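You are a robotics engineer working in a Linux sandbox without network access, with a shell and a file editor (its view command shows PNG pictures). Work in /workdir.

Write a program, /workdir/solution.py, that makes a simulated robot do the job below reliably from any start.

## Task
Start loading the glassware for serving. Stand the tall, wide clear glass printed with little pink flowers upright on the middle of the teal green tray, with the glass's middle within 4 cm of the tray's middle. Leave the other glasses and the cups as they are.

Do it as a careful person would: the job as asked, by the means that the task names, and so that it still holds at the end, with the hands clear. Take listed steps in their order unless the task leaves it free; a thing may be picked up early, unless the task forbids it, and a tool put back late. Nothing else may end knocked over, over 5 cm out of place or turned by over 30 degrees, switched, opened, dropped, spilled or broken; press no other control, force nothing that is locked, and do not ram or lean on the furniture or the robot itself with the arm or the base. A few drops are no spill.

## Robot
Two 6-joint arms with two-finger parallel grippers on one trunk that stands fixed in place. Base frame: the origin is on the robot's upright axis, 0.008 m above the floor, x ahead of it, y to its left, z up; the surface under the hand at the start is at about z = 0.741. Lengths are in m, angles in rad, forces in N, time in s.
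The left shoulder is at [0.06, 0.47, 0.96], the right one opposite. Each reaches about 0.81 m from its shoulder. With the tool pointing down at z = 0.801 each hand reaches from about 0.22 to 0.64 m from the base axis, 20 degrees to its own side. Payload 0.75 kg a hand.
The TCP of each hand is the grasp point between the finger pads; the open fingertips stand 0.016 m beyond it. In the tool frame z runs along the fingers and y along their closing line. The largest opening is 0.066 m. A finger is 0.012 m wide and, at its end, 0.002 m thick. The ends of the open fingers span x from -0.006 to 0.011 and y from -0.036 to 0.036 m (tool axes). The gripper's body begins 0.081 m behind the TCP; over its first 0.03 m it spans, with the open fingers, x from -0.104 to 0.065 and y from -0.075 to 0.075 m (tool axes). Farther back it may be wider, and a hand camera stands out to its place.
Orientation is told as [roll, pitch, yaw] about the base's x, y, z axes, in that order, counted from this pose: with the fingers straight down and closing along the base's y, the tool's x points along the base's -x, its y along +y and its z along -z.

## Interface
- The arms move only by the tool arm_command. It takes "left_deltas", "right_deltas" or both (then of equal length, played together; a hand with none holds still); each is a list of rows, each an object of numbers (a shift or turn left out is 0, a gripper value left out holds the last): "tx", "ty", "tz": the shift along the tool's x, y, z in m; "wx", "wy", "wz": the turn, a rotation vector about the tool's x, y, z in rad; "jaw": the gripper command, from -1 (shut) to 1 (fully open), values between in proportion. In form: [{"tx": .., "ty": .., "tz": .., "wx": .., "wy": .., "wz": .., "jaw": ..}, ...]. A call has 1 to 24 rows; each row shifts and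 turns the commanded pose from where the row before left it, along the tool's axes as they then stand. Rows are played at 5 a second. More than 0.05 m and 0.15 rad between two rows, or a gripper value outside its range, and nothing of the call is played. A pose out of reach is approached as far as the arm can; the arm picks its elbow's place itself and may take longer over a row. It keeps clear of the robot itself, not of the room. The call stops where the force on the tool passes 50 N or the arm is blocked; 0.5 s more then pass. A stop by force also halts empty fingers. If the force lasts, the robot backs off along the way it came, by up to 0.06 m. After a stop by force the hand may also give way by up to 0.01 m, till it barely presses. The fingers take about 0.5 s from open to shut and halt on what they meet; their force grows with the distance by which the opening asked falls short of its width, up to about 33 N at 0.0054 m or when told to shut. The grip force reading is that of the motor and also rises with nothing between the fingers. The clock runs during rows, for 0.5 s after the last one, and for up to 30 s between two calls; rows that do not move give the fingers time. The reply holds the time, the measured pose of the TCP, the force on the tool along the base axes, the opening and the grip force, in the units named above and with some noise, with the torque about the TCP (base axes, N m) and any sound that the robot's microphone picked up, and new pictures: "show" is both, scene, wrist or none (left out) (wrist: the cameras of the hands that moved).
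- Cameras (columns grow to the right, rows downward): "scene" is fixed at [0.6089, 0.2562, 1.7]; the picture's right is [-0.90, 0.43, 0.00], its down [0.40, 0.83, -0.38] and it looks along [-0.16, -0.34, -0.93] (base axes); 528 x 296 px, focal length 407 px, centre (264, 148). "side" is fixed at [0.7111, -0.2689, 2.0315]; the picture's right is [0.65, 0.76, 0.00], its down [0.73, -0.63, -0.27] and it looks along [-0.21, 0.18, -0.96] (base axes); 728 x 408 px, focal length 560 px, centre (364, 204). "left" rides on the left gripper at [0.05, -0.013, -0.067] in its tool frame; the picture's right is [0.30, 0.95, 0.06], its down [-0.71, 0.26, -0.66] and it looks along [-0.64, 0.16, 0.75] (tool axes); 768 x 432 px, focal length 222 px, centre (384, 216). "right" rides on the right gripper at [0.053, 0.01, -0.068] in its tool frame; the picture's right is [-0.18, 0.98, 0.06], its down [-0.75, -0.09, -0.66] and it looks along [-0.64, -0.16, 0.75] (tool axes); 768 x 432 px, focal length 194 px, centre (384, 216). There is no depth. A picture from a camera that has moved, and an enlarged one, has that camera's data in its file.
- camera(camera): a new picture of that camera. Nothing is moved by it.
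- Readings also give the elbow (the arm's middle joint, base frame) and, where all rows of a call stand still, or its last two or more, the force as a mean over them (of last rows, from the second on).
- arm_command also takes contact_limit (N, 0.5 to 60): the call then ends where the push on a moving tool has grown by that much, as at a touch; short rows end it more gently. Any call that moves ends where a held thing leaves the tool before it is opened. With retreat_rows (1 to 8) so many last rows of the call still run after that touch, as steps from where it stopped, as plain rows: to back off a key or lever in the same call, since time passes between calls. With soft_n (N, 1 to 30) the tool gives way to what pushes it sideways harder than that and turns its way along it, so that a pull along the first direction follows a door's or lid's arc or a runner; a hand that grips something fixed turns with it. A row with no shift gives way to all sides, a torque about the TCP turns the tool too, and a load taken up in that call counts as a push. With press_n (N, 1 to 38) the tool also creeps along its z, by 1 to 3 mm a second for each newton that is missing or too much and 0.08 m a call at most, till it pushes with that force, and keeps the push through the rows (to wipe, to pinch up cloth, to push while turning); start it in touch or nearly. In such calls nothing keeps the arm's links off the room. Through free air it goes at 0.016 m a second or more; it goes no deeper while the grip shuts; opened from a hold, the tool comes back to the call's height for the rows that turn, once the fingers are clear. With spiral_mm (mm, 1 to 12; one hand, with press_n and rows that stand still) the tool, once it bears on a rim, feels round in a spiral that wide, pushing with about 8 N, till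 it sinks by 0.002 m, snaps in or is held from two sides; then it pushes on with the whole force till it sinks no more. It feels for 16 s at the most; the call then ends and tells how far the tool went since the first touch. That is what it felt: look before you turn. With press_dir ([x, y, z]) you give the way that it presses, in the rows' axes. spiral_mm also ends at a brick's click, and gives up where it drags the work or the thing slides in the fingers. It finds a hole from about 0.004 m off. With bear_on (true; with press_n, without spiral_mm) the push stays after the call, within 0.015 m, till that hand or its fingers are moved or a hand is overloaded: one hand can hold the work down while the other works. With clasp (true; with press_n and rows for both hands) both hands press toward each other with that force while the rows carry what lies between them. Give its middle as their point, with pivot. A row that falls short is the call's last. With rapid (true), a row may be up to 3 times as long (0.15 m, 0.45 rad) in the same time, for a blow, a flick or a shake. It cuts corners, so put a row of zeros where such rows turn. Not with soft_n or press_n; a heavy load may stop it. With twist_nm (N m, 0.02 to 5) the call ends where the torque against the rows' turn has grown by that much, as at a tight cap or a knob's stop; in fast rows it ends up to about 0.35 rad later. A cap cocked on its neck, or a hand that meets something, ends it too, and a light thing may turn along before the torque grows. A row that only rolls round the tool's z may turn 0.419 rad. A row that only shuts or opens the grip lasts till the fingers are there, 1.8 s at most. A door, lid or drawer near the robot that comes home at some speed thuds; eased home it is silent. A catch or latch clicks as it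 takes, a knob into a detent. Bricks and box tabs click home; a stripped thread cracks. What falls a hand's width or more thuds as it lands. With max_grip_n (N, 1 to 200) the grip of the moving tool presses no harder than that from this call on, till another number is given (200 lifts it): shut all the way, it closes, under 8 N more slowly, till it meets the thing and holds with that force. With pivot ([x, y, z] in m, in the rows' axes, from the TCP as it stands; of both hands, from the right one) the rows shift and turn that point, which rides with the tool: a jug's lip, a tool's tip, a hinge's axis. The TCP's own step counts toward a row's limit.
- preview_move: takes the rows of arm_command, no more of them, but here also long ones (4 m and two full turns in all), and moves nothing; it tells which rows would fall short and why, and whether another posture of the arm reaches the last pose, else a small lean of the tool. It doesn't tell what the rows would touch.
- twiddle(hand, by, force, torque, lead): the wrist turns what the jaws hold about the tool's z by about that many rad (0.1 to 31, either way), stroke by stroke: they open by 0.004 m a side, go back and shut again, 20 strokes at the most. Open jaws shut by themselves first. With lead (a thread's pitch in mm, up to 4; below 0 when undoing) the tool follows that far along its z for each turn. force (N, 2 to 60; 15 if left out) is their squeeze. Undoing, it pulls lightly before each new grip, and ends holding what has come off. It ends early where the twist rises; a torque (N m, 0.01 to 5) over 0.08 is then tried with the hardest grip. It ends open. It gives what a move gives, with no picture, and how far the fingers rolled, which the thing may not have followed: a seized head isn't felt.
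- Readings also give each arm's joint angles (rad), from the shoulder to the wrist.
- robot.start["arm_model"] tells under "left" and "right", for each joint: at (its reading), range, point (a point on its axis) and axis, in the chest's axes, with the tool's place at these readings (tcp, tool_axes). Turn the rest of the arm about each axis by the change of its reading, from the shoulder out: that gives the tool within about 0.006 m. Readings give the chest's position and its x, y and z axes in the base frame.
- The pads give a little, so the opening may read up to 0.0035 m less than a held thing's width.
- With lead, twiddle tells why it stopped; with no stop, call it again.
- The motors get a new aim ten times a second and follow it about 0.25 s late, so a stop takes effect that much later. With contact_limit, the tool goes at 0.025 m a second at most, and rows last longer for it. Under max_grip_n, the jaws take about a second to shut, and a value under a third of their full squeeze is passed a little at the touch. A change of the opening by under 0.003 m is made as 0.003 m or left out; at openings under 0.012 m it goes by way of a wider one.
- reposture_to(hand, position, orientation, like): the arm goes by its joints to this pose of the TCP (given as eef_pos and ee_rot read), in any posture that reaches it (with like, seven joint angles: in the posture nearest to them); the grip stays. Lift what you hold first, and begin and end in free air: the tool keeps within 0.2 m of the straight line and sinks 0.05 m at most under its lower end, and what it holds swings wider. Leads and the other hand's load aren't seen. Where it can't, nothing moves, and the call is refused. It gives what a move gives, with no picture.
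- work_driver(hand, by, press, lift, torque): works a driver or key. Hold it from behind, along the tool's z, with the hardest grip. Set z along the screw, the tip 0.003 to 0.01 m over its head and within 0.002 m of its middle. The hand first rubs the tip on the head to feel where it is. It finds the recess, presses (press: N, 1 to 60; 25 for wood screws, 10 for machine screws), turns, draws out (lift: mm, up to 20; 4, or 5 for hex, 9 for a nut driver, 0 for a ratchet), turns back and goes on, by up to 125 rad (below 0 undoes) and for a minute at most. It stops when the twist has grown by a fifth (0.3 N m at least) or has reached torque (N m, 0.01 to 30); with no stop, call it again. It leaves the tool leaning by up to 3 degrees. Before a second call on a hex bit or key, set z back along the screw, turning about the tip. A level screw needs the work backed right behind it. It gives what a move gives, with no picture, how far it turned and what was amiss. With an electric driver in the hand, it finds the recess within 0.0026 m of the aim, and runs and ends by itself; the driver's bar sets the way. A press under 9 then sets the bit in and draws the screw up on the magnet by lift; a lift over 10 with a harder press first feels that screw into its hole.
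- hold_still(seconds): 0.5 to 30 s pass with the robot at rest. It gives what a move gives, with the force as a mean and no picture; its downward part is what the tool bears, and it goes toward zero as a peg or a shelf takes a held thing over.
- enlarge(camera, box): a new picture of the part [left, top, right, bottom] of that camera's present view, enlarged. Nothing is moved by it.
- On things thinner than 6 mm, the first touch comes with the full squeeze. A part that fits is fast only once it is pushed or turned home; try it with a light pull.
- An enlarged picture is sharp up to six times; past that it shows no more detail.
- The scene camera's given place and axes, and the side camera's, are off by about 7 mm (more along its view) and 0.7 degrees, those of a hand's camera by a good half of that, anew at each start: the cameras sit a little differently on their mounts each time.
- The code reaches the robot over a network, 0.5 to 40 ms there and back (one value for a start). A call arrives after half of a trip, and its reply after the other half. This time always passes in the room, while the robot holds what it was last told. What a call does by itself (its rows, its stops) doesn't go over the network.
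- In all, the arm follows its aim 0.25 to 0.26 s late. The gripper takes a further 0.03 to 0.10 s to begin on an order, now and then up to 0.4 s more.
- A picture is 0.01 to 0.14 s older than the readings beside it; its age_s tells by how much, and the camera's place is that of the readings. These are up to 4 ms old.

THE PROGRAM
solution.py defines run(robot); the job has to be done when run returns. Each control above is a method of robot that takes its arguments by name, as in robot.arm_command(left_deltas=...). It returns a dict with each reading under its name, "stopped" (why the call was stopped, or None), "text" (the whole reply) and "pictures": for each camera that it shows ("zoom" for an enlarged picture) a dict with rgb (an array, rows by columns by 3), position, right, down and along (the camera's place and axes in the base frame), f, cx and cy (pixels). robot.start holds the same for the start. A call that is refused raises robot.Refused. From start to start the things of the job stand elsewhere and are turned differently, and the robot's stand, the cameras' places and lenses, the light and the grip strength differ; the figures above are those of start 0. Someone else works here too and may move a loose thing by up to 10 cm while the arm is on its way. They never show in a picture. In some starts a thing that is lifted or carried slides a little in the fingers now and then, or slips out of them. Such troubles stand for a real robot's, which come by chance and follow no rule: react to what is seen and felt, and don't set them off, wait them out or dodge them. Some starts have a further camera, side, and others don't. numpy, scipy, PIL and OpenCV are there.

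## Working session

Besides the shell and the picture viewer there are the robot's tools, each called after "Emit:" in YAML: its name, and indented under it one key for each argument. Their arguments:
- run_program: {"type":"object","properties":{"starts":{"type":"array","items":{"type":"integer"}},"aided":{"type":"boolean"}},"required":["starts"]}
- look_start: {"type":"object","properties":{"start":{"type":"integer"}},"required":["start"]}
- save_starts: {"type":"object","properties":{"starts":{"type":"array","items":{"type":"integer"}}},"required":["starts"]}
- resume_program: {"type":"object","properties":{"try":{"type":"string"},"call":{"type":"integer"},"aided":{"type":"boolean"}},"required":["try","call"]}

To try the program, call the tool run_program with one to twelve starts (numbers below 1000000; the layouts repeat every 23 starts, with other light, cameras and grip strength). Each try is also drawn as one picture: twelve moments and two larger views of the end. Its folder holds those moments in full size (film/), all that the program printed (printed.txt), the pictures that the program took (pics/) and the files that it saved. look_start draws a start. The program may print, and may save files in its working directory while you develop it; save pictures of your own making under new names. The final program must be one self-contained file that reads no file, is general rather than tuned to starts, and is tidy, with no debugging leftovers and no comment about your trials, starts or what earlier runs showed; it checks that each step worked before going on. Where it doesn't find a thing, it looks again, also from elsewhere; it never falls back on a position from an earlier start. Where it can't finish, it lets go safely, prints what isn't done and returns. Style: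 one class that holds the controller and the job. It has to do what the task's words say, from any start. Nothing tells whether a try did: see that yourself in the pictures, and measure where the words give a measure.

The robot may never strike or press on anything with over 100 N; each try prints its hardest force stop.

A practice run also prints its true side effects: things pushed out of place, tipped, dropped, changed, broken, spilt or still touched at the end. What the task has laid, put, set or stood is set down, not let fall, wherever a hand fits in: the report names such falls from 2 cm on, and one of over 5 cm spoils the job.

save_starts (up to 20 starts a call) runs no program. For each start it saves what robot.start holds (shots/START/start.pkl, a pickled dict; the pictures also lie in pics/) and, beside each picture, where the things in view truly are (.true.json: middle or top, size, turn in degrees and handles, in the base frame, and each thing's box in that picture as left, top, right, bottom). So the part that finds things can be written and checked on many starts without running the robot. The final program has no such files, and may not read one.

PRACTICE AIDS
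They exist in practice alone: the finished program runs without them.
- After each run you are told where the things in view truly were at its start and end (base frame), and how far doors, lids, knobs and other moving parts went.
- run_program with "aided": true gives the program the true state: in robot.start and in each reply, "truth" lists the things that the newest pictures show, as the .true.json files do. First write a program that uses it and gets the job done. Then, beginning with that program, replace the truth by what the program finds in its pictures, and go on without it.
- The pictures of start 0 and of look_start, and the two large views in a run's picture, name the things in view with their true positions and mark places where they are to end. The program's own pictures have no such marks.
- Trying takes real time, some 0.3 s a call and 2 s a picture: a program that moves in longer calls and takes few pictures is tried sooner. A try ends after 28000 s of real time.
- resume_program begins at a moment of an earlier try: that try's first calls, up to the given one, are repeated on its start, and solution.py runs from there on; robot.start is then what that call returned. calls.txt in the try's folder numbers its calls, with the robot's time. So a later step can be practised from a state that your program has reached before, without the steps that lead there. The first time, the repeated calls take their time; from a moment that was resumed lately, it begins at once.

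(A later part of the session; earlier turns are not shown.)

```bash
cd /workdir && sed -n 1,480p dev/control.py
```

```text
def rescaled(view, ring, factor):
    """The ring that gives the same image from `factor` times as far."""
    return Record(**{**vars(ring), "radius": ring.radius * factor,
                     "centre": view["position"] + factor * (ring.centre - view["position"])})


def standing(view, ring, floor):
    """The ring moved along its line of sight till its glass stands at this height."""
    above = view["position"][2]
    return rescaled(view, ring, (above - floor) / (above - ring.centre[2] + GLASS_HEIGHT * ring.radius))


# ---------------------------------------------------------------- the hand

HANDS = ("left", "right")
ATTEMPTS = 6
TOOL_DOWN = np.diag([-1.0, 1.0, -1.0])
TIP = np.array([0.0035, 0.0, 0.016])       # midway between the fingertips, in the tool's axes
JAW_WIDE = 0.2                             # the jaw command for going over the wall
FIXED_SLACK, HAND_SLACK = 0.002, 0.06      # how far a level ring may seem tilted to each kind of camera


def tool_axes(heading, lean=0.0, roll=0.0):
    """The tool with its fingers leaning from straight down toward the heading, rolled to its left."""
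    return Rotation.from_euler("yxz", [-lean, roll, heading]).as_matrix() @ TOOL_DOWN


def pinch_pose(centre, radius, side, heading, lean, depth):
    """The tool's pose with its fingers `depth` down the wall of a glass, which is to its left (1) or right (-1)."""
    axes = tool_axes(heading, lean, side * TAPER)
    below = depth / 2 * np.cos(lean)
    wall = centre - below * UP - side * (radius - TAPER * below - 0.001) * compass(heading + np.pi / 2)
    return wall - axes @ (TIP - [0, 0, depth / 2]), axes


def finger_edges(opening):
    """The outline of the fingers' ends as their camera sees it: short strokes in the tool's axes."""
    far, near = TIP + [-0.005, opening / 2, 0], TIP + [0.005, opening / 2, 0]
    edges = (np.linspace(far + [-0.0055, 0, -0.035], far, 13), np.linspace(far, near, 5),
             np.linspace(near + [0, 0.002, 0], near + [0.007, 0.008, -0.025], 13))
    return np.vstack([np.stack([edge[:-1], edge[1:]], 1) * [1, side, 1] for edge in edges for side in (-1, 1)])


def true_eye(view, opening):
    """Where a hand's camera must sit to show the fingers as this view does; all in the tool's axes."""
    grey = np.log(view["rgb"].astype(np.float32).mean(2) + 10)
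    slopes = [ndimage.gaussian_filter(grey, 1.2, order=order) for order in ((0, 1), (1, 0))]
    offset = np.zeros(3)
    for span, count in ((0.011, 23), (0.0015, 11)):
        offsets = offset + np.array(list(product(np.linspace(-span, span, count), repeat=3)))
        ends = project(view, finger_edges(opening) - offsets[:, None, None])
        along = unit(ends[:, :, 1] - ends[:, :, 0])
        gx, gy = (ndimage.map_coordinates(slope, ends.mean(2).T[::-1], order=1).T for slope in slopes)
        contrast = np.tanh(8 * np.abs(gx * along[..., 1] - gy * along[..., 0])).mean(1)
        offset = offsets[np.argmax(contrast - 300 * norm(offsets) ** 2)]
    return view["position"] + offset


def hang(axes, rim):
    """From the TCP to the middle of the held glass's foot, but level with its lowest edge."""
    foot = np.split(glass_outline(rim), 2)[1] @ axes.T
    return np.array([*foot[:, :2].mean(0), foot[:, 2].min()])


def hand_spheres(eye):
    """The gripper as spheres (x, y, z, radius) in the tool's axes."""
    spheres = [(*(eye + [0.005, 0, -0.007]), 0.013), (-0.08, 0, -0.11, 0.035)]
    spheres += [(0, y, -0.1, 0.032) for y in (-0.05, 0, 0.05)]
    for side in (-1, 1):
        spheres += [(0.003, side * 0.021, 0.011, 0.006), (0.003, side * 0.022, -0.01, 0.011),
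                    (0.003, side * 0.025, -0.03, 0.016), (0.02, side * 0.03, -0.052, 0.014),
                    (-0.014, side * 0.03, -0.052, 0.014)]
    return np.array(spheres)


def clearance(spheres, cylinders):
    """The least gap between spheres and upright cylinders (x, y, top, radius)."""
    aside = norm(spheres[:, None, :2] - cylinders[:, :2]) - cylinders[:, 3]
    above = spheres[:, None, 2] - cylinders[:, 2]
    gaps = np.hypot(np.maximum(aside, 0), np.maximum(above, 0)) + np.minimum(np.maximum(aside, above), 0)
    return np.min(gaps - spheres[:, 3:], initial=1.0)


def eased(count):
    """Shares of a move, for about `count` rows at full speed, that begin and end gently."""
    t = np.linspace(0, 1, max(1, int(np.ceil(1.5 * count))) + 1)[1:]
    return t * t * (3 - 2 * t)


class GlassServer:
    """Stands the flowered glass on the middle of the teal tray. A step that fails raises RuntimeError."""

    def __init__(self, robot):
        self.robot = robot
        self.readings = robot.start
        self.model = robot.start["arm_model"]
        self.chest = np.array(robot.start["chest position"])
        self.fixed = {name: view for name, view in robot.start["pictures"].items() if name not in HANDS}
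        self.shoulder = {hand: self.chest + self.model[hand]["point"][1] for hand in HANDS}
        points = np.array(self.model["left"]["point"])
        self.upper_arm, self.forearm = norm(points[3] - points[1]), norm(points[5] - points[3])
        self.hand_length = norm(self.model["left"]["tcp"] - points[5])
        self.eye = {hand: self.find_eye(hand, robot.start["pictures"][hand]) for hand in HANDS}
        self.lead = {hand: np.zeros(7) for hand in HANDS}
        self.left_at = None
        self.choosy = True

    # ------------------------------------------------------------ the arms

    def pose(self, hand):
        axes = Rotation.from_euler("xyz", self.readings[hand + "_ee_rot"]).as_matrix() @ TOOL_DOWN
        return np.array(self.readings[hand + "_eef_pos"]), axes

    def in_tool(self, hand, point):
        place, axes = self.pose(hand)
        return (point - place) @ axes

    def forward(self, hand, joints):
        """The tool's place and axes at these joint angles, and their Jacobian."""
        model = self.model[hand]
        rotation, shift, axes, points = np.eye(3), self.chest, [], []
        for axis, point, angle in zip(np.array(model["axis"]), np.array(model["point"]), joints - model["at"]):
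            axes.append(rotation @ axis)
            points.append(rotation @ point + shift)
            rotation = rotation @ turn(axis * angle)
            shift = points[-1] - rotation @ point
        place = rotation @ model["tcp"] + shift
        tool = Rotation.from_matrix(rotation @ np.array(model["tool_axes"]).T).as_matrix()
        return place, tool, np.hstack([np.cross(axes, place - np.array(points)), axes]).T

    def inverse(self, hand, pose, joints):
        """The joint angles near the given ones that reach a pose."""
        joints = np.array(joints, float)
        least, most = np.array(self.model[hand]["range"]).T
        least[3] = 0.3
        for _ in range(20):
            place, axes, jacobian = self.forward(hand, joints)
            miss = np.r_[pose[0] - place, turn_of(pose[1] @ axes.T)]
            if norm(miss) < 1e-5:
                break
            step = np.linalg.solve(jacobian.T @ jacobian + 1e-5 * np.eye(7), jacobian.T @ miss)
            joints = np.clip(joints + step / max(1, norm(step) / 0.2), least, most)
        return joints

    def joints(self, hand):
        return self.inverse(hand, self.pose(hand), self.readings[hand + "_joint angles"])

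    def bearing(self, hand, point):
        x, y, _ = point - self.shoulder[hand]
        return np.arctan2(y, x)

    def wrist(self, pose):
        return pose[0] - self.hand_length * pose[1][:, 2]

    def elbow(self, hand, wrist):
        reach = norm(wrist - self.shoulder[hand])
        cosine = (self.upper_arm ** 2 + reach ** 2 - self.forearm ** 2) / (2 * self.upper_arm * reach)
        rise = np.arcsin((wrist - self.shoulder[hand])[2] / reach) + np.arccos(np.clip(cosine, -1, 1))
        return self.shoulder[hand] + self.upper_arm * (np.cos(rise) * compass(self.bearing(hand, wrist))
                                                       + np.sin(rise) * UP)

    def spare_reach(self, hand, pose):
        """How much farther out than this pose the arm could go; below zero where it falls short."""
        x, y, height = self.wrist(pose) - self.shoulder[hand]
        lowest = self.upper_arm * np.array([np.cos(0.21), np.sin(0.21)])
        if height > 0.042:
            limit = np.sqrt(max((self.upper_arm + self.forearm - 0.006) ** 2 - height ** 2, 0))
        else:
            limit = lowest[0] + np.sqrt(max(self.forearm ** 2 - (height - lowest[1]) ** 2, 0))
        return min(limit - np.hypot(x, y), np.hypot(x, y) - 0.17)

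    def dead_band(self, hand, place):
        """How far each joint's aim has to lead it before friction lets it move."""
        return np.array([0.002, 0.008 + 0.022 * norm((place - self.shoulder[hand])[:2]), 0, 0.007, 0.003, 0.005, 0.003])

    def rows(self, hand, poses):
        """The rows that take the hand through these poses, the joints' angles then and their aims' lead."""
        joints, lead = self.joints(hand), self.lead[hand]
        place, axes, _ = self.forward(hand, joints + lead)
        rows = []
        for pose in poses:
            before, joints = joints, self.inverse(hand, pose, joints)
            band = self.dead_band(hand, pose[0])
            lead = np.clip(np.clip(lead, -band, band) + 8 * (joints - before), -band, band)
            aim, aim_axes, _ = self.forward(hand, joints + lead)
            shift, twist = aim - place, turn_of(axes.T @ aim_axes)
            parts = int(max(norm(shift) / 0.048, norm(twist) / 0.145)) + 1
            for _ in range(parts):
                values = np.r_[shift @ axes, twist] / parts
                rows.append(dict(zip(("tx", "ty", "tz", "wx", "wy", "wz"), values.tolist())))
                axes = axes @ turn(twist / parts)
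            place = aim
        return rows, joints, lead

    def follow(self, hand, poses, jaw=None, pressing=False):
        """Moves the hand through these poses; only when pressing may it stay behind."""
        before = self.joints(hand)
        rows, joints, lead = self.rows(hand, poses)
        if jaw is not None:
            rows[0]["jaw"] = jaw
        for first in range(0, len(rows), 24):
            self.readings = self.robot.arm_command(**{hand + "_deltas": rows[first:first + 24]})
            if self.readings["stopped"]:
                self.lead[hand] = np.zeros(7)
                raise RuntimeError(f"the {hand} arm was {self.readings['stopped']}")
        after, band = self.joints(hand), self.dead_band(hand, poses[-1][0])
        self.lead[hand] = joints + lead - after
        if not pressing:
            # A joint that has followed its aim rests at the edge of its dead band.
            followed = (np.sign(lead) * (after - before) > 0.004) & (np.abs(lead) > 0.9 * band)
            self.lead[hand] = np.where(followed, lead, np.clip(self.lead[hand], -band, band))
            if norm(self.pose(hand)[0] - poses[-1][0]) > 0.04:
                raise RuntimeError(f"the {hand} hand didn't get where it was sent")

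    def line(self, hand, place, axes=None, step=0.015, **options):
        """Moves the hand straight to a pose."""
        start, start_axes = self.pose(hand)
        twist = np.zeros(3) if axes is None else turn_of(axes @ start_axes.T)
        self.follow(hand, [(start + t * (place - start), turn(t * twist) @ start_axes)
                           for t in eased(max(norm(place - start), norm(twist) / 5) / step)], **options)

    def swing(self, hand, place, axes, **options):
        """Moves the hand to a pose in an arc about its shoulder."""
        ends = []
        for pose in (self.pose(hand), (place, axes)):
            wrist = self.wrist(pose)
            bearing = self.bearing(hand, wrist)
            ends += [np.array([bearing, norm((wrist - self.shoulder[hand])[:2]), wrist[2]]),
                     turn(-bearing * UP) @ pose[1]]
        change, twist = ends[2] - ends[0], turn_of(ends[3] @ ends[1].T)
        poses = []
        for t in eased(max((0.6 * abs(change[0]) + norm(change[1:]) + 0.2 * norm(twist)) / 0.055,
                           (abs(change[0]) + norm(twist)) / 0.16)):
            bearing, out, height = ends[0] + t * change
            now = turn(bearing * UP) @ turn(t * twist) @ ends[1]
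            wrist = self.shoulder[hand] * [1, 1, 0] + out * compass(bearing) + height * UP
            poses.append((wrist + self.hand_length * now[:, 2], now))
        self.follow(hand, poses, **options)

    def set_jaw(self, hand, *jaws):
        self.readings = self.robot.arm_command(**{hand + "_deltas": [{"jaw": jaw} for jaw in jaws]})

    def park(self, hand):
        """Draws the arm up and back to where it hides least from the fixed cameras."""
        across, down = (grid.ravel() for grid in np.meshgrid(np.linspace(-0.8, 0.8, 13), np.linspace(-0.9, 0.9, 9)))
        weights = np.exp(-3 * across ** 2 - down ** 2)

        def parked(bearing):
            return self.shoulder[hand] + 0.2 * compass(bearing) + 0.12 * UP, tool_axes(bearing)

        def cost(bearing):
            place, axes = parked(bearing)
            wrist = self.wrist((place, axes))
            elbow = self.elbow(hand, wrist)
            arm = np.vstack([np.linspace(self.shoulder[hand], elbow, 5), np.linspace(elbow, wrist, 5),
                             np.linspace(wrist, place, 4), place + axes @ [-0.07, 0, -0.1]])
            total = 0.05 * abs(bearing - self.bearing(hand, self.pose(hand)[0]))
            for view in self.fixed.values():
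                sight = unit(rays(view, (np.stack([across, down], 1) + 1) * [view["cx"], view["cy"]]))
                offsets = arm - view["position"]
                gaps = (offsets ** 2).sum(1) - np.maximum(sight @ offsets.T, 0) ** 2
                total += 3 * np.average(gaps.min(1) < 0.07 ** 2, weights=weights)
                total += 10 * max(0, 0.2 - norm(offsets).min())
            return total

        outward = np.sign(self.shoulder[hand][1])
        pose = parked(min(outward * np.radians(np.arange(-60, 91, 15)), key=cost))
        if norm(pose[0] - self.pose(hand)[0]) > 0.03:
            self.swing(hand, *pose)

    # ------------------------------------------------------------ looking

    def find_eye(self, hand, view):
        view = turned(view, self.pose(hand)[1].T, self.in_tool(hand, view["position"]))
        return true_eye(view, self.readings[hand + "_opening"])

    def look(self, camera):
        view = self.robot.camera(camera=camera)["pictures"][camera]
        view = {**view, "name": camera, "cast": colour_cast(view["rgb"]), "slack": FIXED_SLACK}
        if camera in HANDS:
            place, axes = self.pose(camera)
            view.update(position=place + axes @ self.eye[camera], slack=HAND_SLACK)
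        return view

    def close_up(self, view, points):
        """An enlarged picture of the part of a view that holds these points."""
        size = np.array(view["rgb"].shape[1::-1])
        pixels = np.clip(project(view, points), 0, size)
        half = size / 2 * np.clip(1.3 * (np.ptp(pixels, axis=0) / size).max(), 1 / 6, 0.9)
        middle = np.clip((pixels.min(0) + pixels.max(0)) / 2, half, size - half)
        left, top, right, bottom = box = np.r_[middle - half, middle + half].round().astype(int).tolist()
        zoom = self.robot.enlarge(camera=view["name"], box=box)["pictures"]["zoom"]
        part = view["rgb"][top:bottom, left:right]
        change = chroma(cv2.resize(zoom["rgb"], part.shape[1::-1], interpolation=cv2.INTER_AREA)) - chroma(part)
        bright = part[..., 1] >= np.median(part[..., 1])
        return {**view, **{key: zoom[key] for key in ("rgb", "f", "cx", "cy")},
                "cast": view["cast"] + np.median(change[bright], 0)}

    def find_glass(self, view, spot, span, radius, spread, tries):
        """Looks closely at the wide rims near a spot; gives the flowered one, or None, and all the rims."""
        radii = ((0.75 - spread) * radius, (1.05 + spread) * radius)
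        rings = find_rings(view, spot, span, radii)
        rings.sort(key=lambda ring: 0.4 * abs(ring.radius / radius - 1) / spread - 0.6 * ring.cover)
        for ring in [ring for ring in rings if ring.radius > (1 - spread) * radius][:tries]:
            zoom = self.close_up(view, glass_outline(ring))
            glass = flowered(zoom, find_rings(zoom, ring.centre, 0.11, radii, 25))
            if glass and abs(glass.radius / radius - 1) < spread:
                return glass, rings
        return None, rings

    def sight(self, view, tray):
        """What one view shows of the glasses round the tray, in that camera's own measure."""
        radius, table = GLASS_RADIUS * tray.length, tray.centre[2] - TRAY_LIP * tray.length
        spot = np.array([*tray.centre[:2], table + GLASS_HEIGHT * radius])
        glass, rings = self.find_glass(view, spot, 0.55, radius, 0.2 if view["name"] in HANDS else 0.13, 4)
        if glass and view["name"] in HANDS:
            # The hand is some degrees off its readings; a standing rim tells where level is.
            view, eye = turned(view, tilt_to(glass.normal).T), view["position"]
            glass = Record(**{**vars(glass), "normal": UP, "centre": eye + (glass.centre - eye) @ tilt_to(glass.normal)})
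            rings = find_rings({**view, "slack": 0.02}, spot, 0.55, (0.55 * radius, 1.25 * radius))
        return Record(view=view, tray=tray, table=table, rings=rings, glass=glass and standing(view, glass, table))

    def lookouts(self, spots):
        """Views by the hands' cameras of these spots, one after the other."""
        for spot in spots:
            hand, other = sorted(HANDS, key=lambda name: norm(spot - self.shoulder[name]))
            self.park(other)
            bearing = self.bearing(hand, spot)
            out = np.clip(norm((spot - self.shoulder[hand])[:2]) + 0.02, 0.25, 0.46)
            place = self.shoulder[hand] * [1, 1, 0] + out * compass(bearing) + min(spot[2] + 0.3, 1.05) * UP
            away = norm((spot - self.shoulder[hand])[:2]) - out + 0.05
            lean = np.clip(np.arctan2(away, place[2] + 0.02 - spot[2]) - 0.2, -0.15, 0.8)
            self.swing(hand, place + 0.17 * np.sin(lean) * compass(bearing), tool_axes(bearing, 0.75 * lean), jaw=1)
            yield self.look(hand)

    def find_trays(self):
        """The fixed cameras' views, each with the tray as it shows it, or None."""
        return [(view, find_tray(view)) for view in map(self.look, self.fixed)]

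    def seek_tray(self):
        """Looks for the tray with the hands' cameras, round where the fixed ones look."""
        middle = np.mean([on_plane(view, [view["cx"], 1.2 * view["cy"]], 0.74 * UP) for view in self.fixed.values()], 0)
        for view in self.lookouts([middle, *(middle + 0.2 * compass([0, 2.1, 4.2]))]):
            tray = find_tray(view)
            if tray and tray.cover > 0.65:
                return tray
        raise RuntimeError("the teal tray isn't to be seen")

    def seek_glass(self, tray, guesses):
        """Looks for the flowered glass with the hands' cameras, first at the guesses, then round the tray."""
        table = tray.centre - TRAY_LIP * tray.length * UP
        toward = np.arctan2(-table[1], -table[0])
        spots = [np.array([*guess.centre[:2], table[2]]) for guess in guesses]
        for view in self.lookouts([*spots, *(table + 0.3 * compass(toward + np.array([0.5, -0.3, 1.2, -1.1]))), table]):
            sight = self.sight(view, tray)
            if sight.glass:
                return sight
        raise RuntimeError("no upright flowered glass is to be seen")

    @staticmethod
    def pick_out(sights, centre, radius):
        """In the views that don't show the flowers, takes the rim of this size at this place for the glass's."""
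        for sight in sights:
            rims = [standing(sight.view, ring, sight.table) for ring in sight.rings if ring.cover > 0.55]
            rims = [rim for rim in rims if norm(rim.centre - centre) < 0.05 and abs(rim.radius / radius - 1) < 0.1]
            sight.glass = sight.glass or max(rims, key=lambda rim: rim.cover, default=None)
        return [sight for sight in sights if sight.glass and norm(sight.glass.centre - centre) < 0.055]

    def survey(self):
        """With the arms drawn back, finds the glass, its neighbours and the way from it to the tray's middle."""
        for hand in HANDS:
            self.park(hand)
        seen = self.find_trays()
        tray = max((own for _, own in seen if own), key=lambda own: own.cover, default=None) or self.seek_tray()
        views = [self.sight(view, own or tray) for view, own in seen]
        known = max((sight.glass for sight in views if sight.glass), key=lambda rim: rim.flowers, default=self.left_at)
        sights = known and self.pick_out(views, known.centre, known.radius)
        if not sights:
            close = self.seek_glass(tray, [ring for sight in views for ring in sight.rings[:1]][:1])
            sights = self.pick_out(views, close.glass.centre, close.glass.radius) or [close]
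        sights.sort(key=lambda sight: unit(sight.glass.centre - sight.view["position"])[2])
        weights = [sight.tray.cover ** 4 * unit(sight.glass.centre - sight.view["position"])[2] ** 2
                   for sight in sights]
        return Record(sights=sights, tray=tray,
                      centre=np.average([sight.glass.centre for sight in sights], 0, weights),
                      radius=np.average([sight.glass.radius for sight in sights], 0, weights),
                      way=np.average([sight.tray.centre - sight.glass.centre for sight in sights], 0, weights)
                      * [1, 1, 0])

    def glass_moved(self, scene):
        """Whether a fixed camera now plainly shows the glass beside the place where it was."""
        for sight in scene.sights:
            if sight.view["name"] in self.fixed:
                was = sight.glass
                rings = find_rings(self.look(sight.view["name"]), was.centre, 0.05, (0.9 * was.radius, 1.1 * was.radius), 8)
                if rings and rings[0].cover > 0.55:
                    return norm(rings[0].centre - was.centre) > 0.01
        return False

    def tray_shift(self, scene):
        """How far the fixed cameras now show the tray from where it was."""
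        shifts = []
        for sight in scene.sights:
            tray = sight.view["name"] in self.fixed and find_tray(self.look(sight.view["name"]))
            if tray and tray.cover > 0.55 and abs(tray.length / sight.tray.length - 1) < 0.05:
                now = on_plane(sight.view, project(sight.view, tray.centre), sight.tray.centre)
                shifts.append(now - sight.tray.centre)
        return min(shifts, key=norm, default=np.zeros(3))

    @staticmethod
    def neighbours(scene):
        """The other glasses as cylinders (x, y, top, radius), counted from the middle of the wanted one's rim.

        Where two views agree on a rim, that tells its height; else it is taken to be both tall and short.
        """
        tops = np.linspace(0.45, -1.2, 12) * scene.radius

        def readings(sight, ring):
            above = sight.view["position"][2]
            rings = [rescaled(sight.view, ring, (above - sight.glass.centre[2] - top) / (above - ring.centre[2]))
                     for top in tops]
            return np.array([[*(ring.centre - sight.glass.centre), ring.radius] for ring in rings])

        elsewhere = [readings(sight, ring) for sight in scene.sights[1:] for ring in sight.rings if ring.cover > 0.5]
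        cylinders = []
        for ring in scene.sights[0].rings:
            mine = readings(scene.sights[0], ring)
            misfit = np.min([norm((mine - other) * [1, 1, 1, 3]) for other in elsewhere] + [np.ones(len(tops))], 0)
            if misfit.min() < 0.012:
                cylinders += list(mine[misfit < misfit.min() + 0.002])
            elif ring.cover > 0.6:
                cylinders += list(mine[[1, 5, 10]])
        cylinders = np.reshape(cylinders, (-1, 4))
        return cylinders[norm(cylinders[:, :2]) > cylinders[:, 3] + scene.radius - 0.004]

    # ------------------------------------------------------------ planning

    def plan_pinch(self, scene):
        """Picks the hand, the side of the wall, the lean, the depth and the headings at both ends of the carry."""
        others = self.neighbours(scene) + [*scene.centre, 0]
        goal = scene.centre + scene.way
        twists = np.radians(np.arange(-90, 91, 10))
        plans = []
        for hand, side, lean, depth in product(HANDS, (1, -1), np.radians(np.arange(0, 41, 5)), (0.024, 0.03, 0.036)):
            spheres = hand_spheres(self.eye[hand])

            def pose(centre, heading):
                return pinch_pose(centre, scene.radius, side, heading, lean, depth)

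            def spare(centre, heading):
                place, axes = pose(centre, heading)
                return min(self.spare_reach(hand, (place + rise * UP, axes)) for rise in (-0.01, 0.05))

            last = self.bearing(hand, goal) + twists
            spares = np.array([spare(goal, heading) for heading in last])
            for twist in twists:
                heading = self.bearing(hand, scene.centre) + twist
                room = spare(scene.centre, heading)
                if room < 0.005:
                    continue
                place, axes = pose(scene.centre, heading)
                gap = clearance(np.c_[place + spheres[:, :3] @ axes.T, spheres[:, 3]], others)
                ends = 0.2 * np.abs(last - heading) + 8 * np.maximum(0, 0.01 - spares) + 60 * np.maximum(0, -0.02 - spares)
                cost = (ends.min() + 100 * max(0, 0.012 - gap) + 15 * max(0, 0.03 - gap) + 12 * max(0, 0.03 - room)
                        + 3 * lean ** 2 + 0.15 * abs(twist) - 30 * depth)
                plans.append(Record(cost=cost, hand=hand, side=side, lean=lean, depth=depth, heading=heading,
                                    veer=last[ends.argmin()] - heading, gap=gap, room=room, spare=spares[ends.argmin()]))
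        if not plans:
            raise RuntimeError("the flowered glass is out of reach")
        return min(plans, key=lambda plan: plan.cost)

    def plan_route(self, scene, way):
        """A smooth level route for the glass, as shifts from its place, and the height to carry it at."""
        others = self.neighbours(scene)
        wanted = np.minimum(norm(others[:, :2]) - others[:, 3] - scene.radius, 0.02)
        t = np.linspace(0, 1, 60)[:, None]
        routes = []
        for bend in [way / 2] + [far * compass(angle) for far in (0.08, 0.16, 0.25)
```

```bash
cd /workdir && sed -n 480,700p dev/control.py; cat dev/rec.py dev/trace.py; cat notes.sh calls.py tl.py lg.py replay.py
```

```text
        for bend in [way / 2] + [far * compass(angle) for far in (0.08, 0.16, 0.25)
                                 for angle in np.radians(np.arange(0, 360, 15))]:
            route = 2 * t * (1 - t) * bend + t * t * way
            gaps = (norm(route[:, None, :2] - others[:, :2]) - others[:, 3] - scene.radius).min(0)
            cost = 20 * np.max(wanted - gaps, initial=0) + norm(np.diff(route, axis=0)).sum()
            routes.append((cost, route, others[gaps < np.minimum(wanted - 0.003, 0.008)]))
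        _, route, in_the_way = min(routes, key=lambda entry: entry[0])
        over = np.max(in_the_way[:, 2] + GLASS_HEIGHT * scene.radius, initial=0)
        return route, max(over, TRAY_LIP * scene.tray.length) + 0.024

    # ------------------------------------------------------------ taking the glass

    def rim_in_hand(self, view, expected, pinched=False):
        """The rim as a hand's present view shows it, near where it is expected; both in the tool's axes."""
        hand = view["name"]
        axes = self.pose(hand)[1]
        level = tilt_to(axes @ expected.normal).T
        axes = level @ axes
        eye, spot = axes @ self.eye[hand], axes @ expected.centre
        view = turned(view, level, eye)

        def off_pads(centre, radius, normal):
            aside = (eye + (centre - eye) * expected.radius / radius) @ axes[:, 1]
            return (abs(aside) + 0.001 - expected.radius * norm(np.cross(normal, axes[:, 1]))) / 0.0003

        rule = off_pads if pinched else None
        rings = find_rings(view, spot, 0.035, (0.65 * expected.radius, 1.35 * expected.radius), 20, rule)
        rings += filter(None, [fit_ring(view, dark_lines(view["rgb"], (1.2, 2.5, 4)), spot, expected.radius, UP, rule)])
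        rings = [rescaled(view, ring, expected.radius / ring.radius) for ring in rings]
        ring = max((ring for ring in rings if norm(ring.centre - spot) < 0.04 and ring.cover > 0.35),
                   key=lambda ring: ring.cover - 4 * norm(ring.centre - spot), default=None)
        return ring and Record(centre=ring.centre @ axes, normal=ring.normal @ axes, radius=ring.radius, cover=ring.cover)

    def approach(self, scene, plan):
        """Brings the hand over the glass, and gives its rim as the hand's camera finds it, in the tool's axes."""
        self.park(*set(HANDS) - {plan.hand})
        place, axes = pinch_pose(scene.centre, scene.radius, plan.side, plan.heading, plan.lean, plan.depth)
        self.swing(plan.hand, place + axes @ [-0.01, 0, -0.1 - plan.depth], axes, jaw=JAW_WIDE)
        view = self.look(plan.hand)
        glass, _ = self.find_glass(view, scene.centre, 0.08, scene.radius, 0.3, 3)
        if not glass:
            raise RuntimeError("the hand's camera doesn't find the flowered glass where it stood")
        # Each view tells the rim's distance in radii, so the radius is what makes them meet.
        seen = [(view["position"], glass)] + [(sight.view["position"], sight.glass) for sight in scene.sights]
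        eyes = np.array([eye for eye, _ in seen])
        sightlines = np.array([(ring.centre - eye) @ tilt_to(ring.normal) / ring.radius for eye, ring in seen])
        spread = sightlines - sightlines.mean(0)
        met = -(spread * (eyes - eyes.mean(0))).sum() / max((spread ** 2).sum(), 1e-9)
        radius = np.average([met, scene.radius], weights=[(spread ** 2).sum() / 0.01 ** 2, 1 / 0.001 ** 2])
        if norm(eyes[0] + radius * sightlines[0] - scene.centre) > 0.04 or self.glass_moved(scene):
            raise RuntimeError("the flowered glass has been moved")
        glass = rescaled(view, glass, radius / glass.radius)
        return Record(centre=self.in_tool(plan.hand, glass.centre), normal=glass.normal @ self.pose(plan.hand)[1],
                      radius=radius)

    def straddle(self, plan, rim):
        """Guides the open fingers over the wall; gives the rim as last seen and how the readings are tilted."""
        hand, ups = plan.hand, []
        for back in (plan.depth + 0.045, plan.depth + 0.012, 0.01, 0.0, 0.0, 0.0, None):
            place, axes = self.pose(hand)
            ups.append(axes @ rim.normal)
            error = tilt_to(np.mean(ups[:3], 0))
            centre = place + error.T @ axes @ rim.centre
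            aim, aim_axes = pinch_pose(centre, rim.radius, plan.side, plan.heading, plan.lean, plan.depth)
            if norm((aim - place) @ aim_axes * [1, 1.4, 0.8]) < (0.009 if back is None else 0.004):
                return Record(hand=hand, rim=rim, error=error, trail=[])
            if back is None:
                raise RuntimeError("the fingers don't get to the glass's wall")
            inward = 0.004 * plan.side * (back > plan.depth)
            self.line(hand, aim + aim_axes @ [0, inward, -back], error @ aim_axes, step=0.008 + 0.12 * back)
            place, axes = self.pose(hand)
            axes = error.T @ axes
            expected = Record(centre=(centre - place) @ axes, normal=UP @ axes, radius=rim.radius)
            rim = self.rim_in_hand(self.look(hand), expected)
            if not rim or norm(rim.centre - expected.centre) > 0.012:
                raise RuntimeError("the glass's rim isn't where it was")

    def holding(self, hand):
        return 0.0008 < self.readings[hand + "_opening"] < 0.015

    def watch(self, grip):
        """Sees how the glass now hangs in the fingers."""
        if not self.holding(grip.hand):
            raise RuntimeError("the fingers haven't got the glass's wall")
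        view, was = self.look(grip.hand), grip.rim
        found = [self.rim_in_hand(view, was, pinched=True)]
        if not found[0] or found[0].cover < was.cover - 0.08:
            found += [self.rim_in_hand(view, Record(**{**vars(was), "normal": turn([0, swing, 0]) @ was.normal}), True)
                      for swing in (-0.6, -0.4, -0.2, 0.2, 0.4, 0.6)]
        grip.rim = max(filter(None, found), key=lambda rim: rim.cover - 0.25 * norm(rim.normal - was.normal), default=was)

    # ------------------------------------------------------------ carrying the glass

    def foot(self, grip):
        place, axes = self.pose(grip.hand)
        return place + hang(grip.error.T @ axes, grip.rim)

    def hoist(self, grip, height, least_depth=-np.inf):
        """Raises the glass till its foot is at this height, making up for what it slides in the fingers."""
        for _ in range(5):
            self.watch(grip)
            if (TIP - grip.rim.centre)[2] < least_depth:
                raise RuntimeError("the glass has slid toward the fingertips and needs a new grip")
            lack = height - self.foot(grip)[2]
            if lack < 0.006:
                return
            self.line(grip.hand, self.pose(grip.hand)[0] + lack * UP, step=0.01)
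        raise RuntimeError("the glass doesn't come up")

    def carrying_pose(self, grip, foot, axes):
        """The pose that holds the glass's foot here; at the end of its reach the hand leans a little, or stays short."""
        outward = self.bearing(grip.hand, foot)
        for lean in np.radians(np.arange(0, 6.1, 0.5)):
            leaning = turn(lean * compass(outward - np.pi / 2)) @ axes
            place, read = foot - hang(leaning, grip.rim), grip.error @ leaning
            spare = min(self.spare_reach(grip.hand, (place + rise * UP, read)) for rise in (-0.055, 0.015))
            if spare >= 0:
                break
        return place + min(spare, 0) * compass(outward), read

    def convey(self, grip, route, veer=0.0):
        """Carries the glass's foot along a level route, upright, and stops to look every hand's width."""
        lengths = np.r_[0, np.cumsum(norm(np.diff(route, axis=0)))]
        legs = int(lengths[-1] / 0.11) + 1
        for leg in range(legs):
            axes = grip.error.T @ self.pose(grip.hand)[1]
            tilt = turn_of(tilt_to(axes @ grip.rim.normal))
            righting = -unit(tilt) * max(0, norm(tilt) - 0.05)
            shares = np.r_[0, eased(max(lengths[-1] / legs / 0.022, (abs(veer) / legs + norm(righting)) / 0.08))]
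            feet = np.stack([np.interp((leg + shares) / legs * lengths[-1], lengths, axis) for axis in route.T], 1)
            feet += (1 - shares[:, None]) * (self.foot(grip) - feet[0])
            grip.trail.append(self.foot(grip))
            self.follow(grip.hand, [self.carrying_pose(grip, foot, turn(t * veer / legs * UP) @ turn(t * righting) @ axes)
                                    for t, foot in zip(shares[1:], feet[1:])])
            self.hoist(grip, route[0, 2])

    def carry(self, scene, plan, grip):
        """Lifts the glass clear of the tray's lip and takes it over the tray's middle, where that is by then."""
        shift = self.tray_shift(scene)
        shift *= norm(shift) > 0.02
        route, lift = self.plan_route(scene, scene.way + shift)
        route += grip.stood + lift * UP
        self.hoist(grip, route[0, 2], least_depth=0.6 * (TIP - grip.rim.centre)[2] if self.choosy else 0.006)
        self.convey(grip, route, plan.veer)
        shift = self.tray_shift(scene) - shift
        self.convey(grip, np.array([route[-1], route[-1] + shift * (norm(shift) > 0.02)]))
        grip.trail.clear()

    def set_down(self, grip):
        """Lowers the glass till the arm no longer follows, then takes the push off it."""
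        hand = grip.hand
        aim, axes = self.pose(hand)
        self.line(hand, aim - max(self.foot(grip)[2] - grip.stood[2] - 0.018, 0) * UP, step=0.008)
        aim[2] = self.pose(hand)[0][2]
        heights = []
        for _ in range(20):
            aim = aim - 0.004 * UP
            self.follow(hand, [(aim, axes)], pressing=True)
            heights.append(self.pose(hand)[0][2])
            if len(heights) > 2 and heights[-1] - aim[2] > 0.011 and heights[-3] - heights[-1] < 0.004:
                break
        else:
            raise RuntimeError("nothing bears the glass")
        self.follow(hand, [(self.pose(hand)[0] + 0.0005 * UP, self.pose(hand)[1])])

    def let_go(self, hand):
        """Opens the fingers gently and draws them up out of the glass."""
        if self.readings[hand + "_opening"] < 0.015:
            self.set_jaw(hand, -0.75, -0.6, -0.45, -0.3, -0.1, JAW_WIDE, JAW_WIDE)
        place, axes = self.pose(hand)
        self.line(hand, place + 0.06 * unit(UP - 2 * axes[:, 2]), step=0.012)
        place, axes = self.pose(hand)
        self.line(hand, place - 0.06 * axes[:, 2], step=0.025)

    # ------------------------------------------------------------ the job

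    def move_glass(self, scene):
        """Takes the glass to the tray's middle. If that fails on the way, it is stood back in its place."""
        plan = self.plan_pinch(scene)
        rim = self.approach(scene, plan)
        try:
            grip = self.straddle(plan, rim)
            self.set_jaw(plan.hand, -0.2, -0.5, -0.7, -0.85, -1)
            self.watch(grip)
            grip.stood = self.foot(grip)
            try:
                self.carry(scene, plan, grip)
            finally:
                if self.holding(plan.hand):
                    if grip.trail:
                        self.convey(grip, np.array([self.foot(grip), *grip.trail[::-1]]))
                    self.set_down(grip)
                    self.left_at = Record(centre=scene.centre + (self.foot(grip) - grip.stood) * [1, 1, 0],
                                          radius=scene.radius)
        finally:
            self.let_go(plan.hand)

    def serve(self):
        for attempt in range(ATTEMPTS + 1):
            self.choosy = attempt < ATTEMPTS - 2
            try:
                scene = self.survey()
                if norm(scene.way) < (0.027 if self.choosy else 0.035):
                    print(f"The flowered glass stands {100 * norm(scene.way):.1f} cm from the teal tray's middle.")
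                    return
                if attempt < ATTEMPTS:
                    self.move_glass(scene)
            except (RuntimeError, self.robot.Refused) as trouble:
                print(f"Setback: {trouble}.")
        print("Not done: the flowered glass isn't seen standing on the middle of the teal tray.")


def run(robot):
    GlassServer(robot).serve()

class Rec:
    """Development recorder."""
    def __init__(s,robot,drop=()):
        import copy
        s.r=robot; s.start=dict(robot.start); s.Refused=robot.Refused; s.log=[]; s.truth=robot.start.get('truth'); s.notes=[]
        s.keep('start',{},robot.start)
        s.start['pictures']={k:v for k,v in robot.start['pictures'].items() if k not in drop}
    def keep(s,name,kw,r):
        import cv2
        r=dict(r); r['pictures']={k:{**v,'rgb':cv2.imencode('.png',v['rgb'])[1]} for k,v in (r.get('pictures') or {}).items()}
        if r.get('truth'): s.truth=r['truth']
        s.log.append((name,kw,r))
    def note(s,*a): s.notes.append('[%d] '%(len(s.log)-1)+' '.join(map(str,a)))
    def __getattr__(s,name):
        def f(**kw):
            r=getattr(s.r,name)(**kw); s.keep(name,kw,r)
            if r.get('stopped'): s.note('STOPPED',r['stopped'])
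            for k in r:
                if 'sound' in k or 'heard' in k: s.note('SOUND',k,r[k])
            return r
        return f
    def save(s):
        import pickle
        pickle.dump(s.log,open('log.pkl','wb')); open('notes.txt','w').write('\n'.join(s.notes)+'\n')

def run(robot):
    import time,traceback
    np.set_printoptions(precision=3,suppress=True,linewidth=200)
    rb=Rec(robot,DROP); J=GlassServer(rb)
    def mm(v): return (np.asarray(v)*1e3).round().astype(int)
    def truth():
        g=[t for t in (rb.truth or []) if t['name']=='floral glass']
        return g[0] if g else None
    def show(name,a,r):
        g=truth(); tt=f"| true {g['centre']} tilt {g['tilt']}" if g else ''
        if name=='survey':
            rb.note('survey',r.centre,'r %.4f'%r.radius,'way',r.way,[(s.view['name'],round(s.tray.cover,2),round(s.glass.cover,2),getattr(s.glass,'flowers',None)) for s in r.sights],tt,g and (g['foot_top_z'],g['size'][1]/2))
        elif name=='plan_pinch': rb.note('plan',r.hand,r.side,np.degrees([r.lean,r.heading,r.veer]).round(),{k:int(v*1e3) for k,v in vars(r).items() if k in('gap','room','spare','depth')})
        elif name=='plan_route': rb.note('route mid',mm(r[0][30]-r[0][-1]/2),'lift',mm(r[1]))
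        elif name in('rim_in_hand','approach'):
            h=a[0]['name'] if name=='rim_in_hand' else a[1].hand; p,R=J.pose(h)
            if not r: return rb.note(name,'NONE',mm(p),tt)
            n=R@r.normal; c=p+tilt_to(n).T@R@r.centre
            rb.note(name[:3],'tcp',mm(p),'op',J.readings[h+'_opening'],'c',mm(r.centre),'d',mm(r.centre-a[1].centre) if name=='rim_in_hand' else '%.4f'%r.radius,'n',np.degrees(n[:2]).round().astype(int),'cov',round(getattr(r,'cover',0),2),'err',mm(c-[*g['centre'][:2],g['centre'][2]+g['size'][2]/2]) if g and not g['tilt'] else '',tt)
        elif name in('tray_shift','glass_moved'): rb.note(name,mm(r))
        else: h=a[0] if isinstance(a[0],str) else a[-1].hand; rb.note(name,'done',mm(J.pose(h)[0]),J.readings['time'],mm(J.foot(a[-1])-a[-1].stood) if name!='let_go' else '')
    def wrap(name):
        f=getattr(J,name)
        def g(*a,**k):
            try: r=f(*a,**k)
            except RuntimeError as e: rb.note(name,'RAISED',e); raise
            try: show(name,a,r)
            except Exception: rb.note(traceback.format_exc())
            return r
        setattr(J,name,g)
    for n in 'survey plan_pinch plan_route rim_in_hand approach carry set_down let_go tray_shift glass_moved'.split(): wrap(n)
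    try: J.serve()
    finally: rb.save()
#!/bin/bash
# notes.sh [grep pattern] [run number] [starts...]
cd /workdir/runs; P=${1:-.}; N=${2:-$(ls | tail -1 | cut -c1-3)}; shift; shift
D=$(ls -d ${N}_* | sort -t t -k3 -n); [ -n "$1" ] && D=$(for s in "$@"; do echo ${N}_start$s; done)
for d in $D; do echo "== $d"; grep -E "$P" $d/notes.txt | sed -E 's/ +/ /g; s/\[ /[/g; s/err \|/|/; s/0\.([0-9]{3})([],])/\1\2/g; s/, /,/g; s/ true//; s/rim tcp //'; done
import sys,lg,numpy as np
np.set_printoptions(precision=3,suppress=True,linewidth=200)
L=lg.load(sys.argv[1]); h=sys.argv[3] if len(sys.argv)>3 else 'left'
for i in eval(sys.argv[2]):
    n,kw,r=L[i]
    if n!='arm_command': continue
    rows=kw.get(h+'_deltas')
    if rows is None: print(i,'other hand'); continue
    tot=np.array([[x.get(k,0) for k in('tx','ty','tz','wx','wy','wz')] for x in rows]).sum(0)
    t=[l for l in r['text'].split('\n') if not l.startswith(('left_','right_','time','chest','truth'))]
    print(i,len(rows),tot,np.array(r[h+'_eef_pos']),np.array(r[h+'_joint angles']),' '.join(t)[:260])
import sys,lg,numpy as np
L=lg.load(sys.argv[1]); h=sys.argv[3] if len(sys.argv)>3 else 'left'
for i in eval(sys.argv[2]):
    n,kw,r=L[i]; g=[t for t in r.get('truth') or [] if t['name']=='floral glass']
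    t=' '.join(l for l in r['text'].split('\n') if not l.startswith(('left','right','time','chest','truth')))
    print(i,n[:3],len(kw.get(h+'_deltas',[])),r.get('time'),r.get(h+'_eef_pos'),r.get(h+'_opening'),r.get(h+'_gripper_force'),g and (g[0]['centre'],g[0]['tilt']),t[:110])
import pickle,cv2,numpy as np,sys
from mont import mont
def load(run):
    L=pickle.load(open(f'/workdir/runs/{run}/log.pkl','rb'))
    return L
def pic(e,name=None):
    P=e[2]['pictures']; v=dict(P[name] if name else next(iter(P.values()))); v['rgb']=cv2.imdecode(v['rgb'],1); return v
if __name__=='__main__':
    L=load(sys.argv[1]); ims=[]
    for i in eval(sys.argv[2]):
        if not L[i][2]['pictures']: continue
        im=pic(L[i])['rgb'][:,:,::-1].copy(); im=(255*(im/255.)**0.7).astype(np.uint8); cv2.putText(im,str(i),(5,25),0,0.9,(0,255,255),2); ims.append(im)
    c=int(sys.argv[3]) if len(sys.argv)>3 else 2
    cv2.imwrite('v/a.png',mont(ims,c,(1400//c,788//c)))
"""Replays a logged run through core.GlassServer as long as the calls agree."""
import lg,numpy as np,core
class Stop(BaseException): pass
class Robot:
    class Refused(Exception): pass
    def __init__(s,run,drop=()):
        s.L=lg.load(run); s.i=0; s.start=s.rep(0)
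        for k in drop: s.start['pictures'].pop(k,None)
    def rep(s,i):
        r=dict(s.L[i][2]); r['pictures']={k:lg.pic(s.L[i],k) for k in r['pictures']}; return r
    def __getattr__(s,n):
        def f(**kw):
            s.i+=1
            if s.i>=len(s.L) or s.L[s.i][0]!=n: raise Stop(s.i,n)
            return s.rep(s.i)
        return f
```

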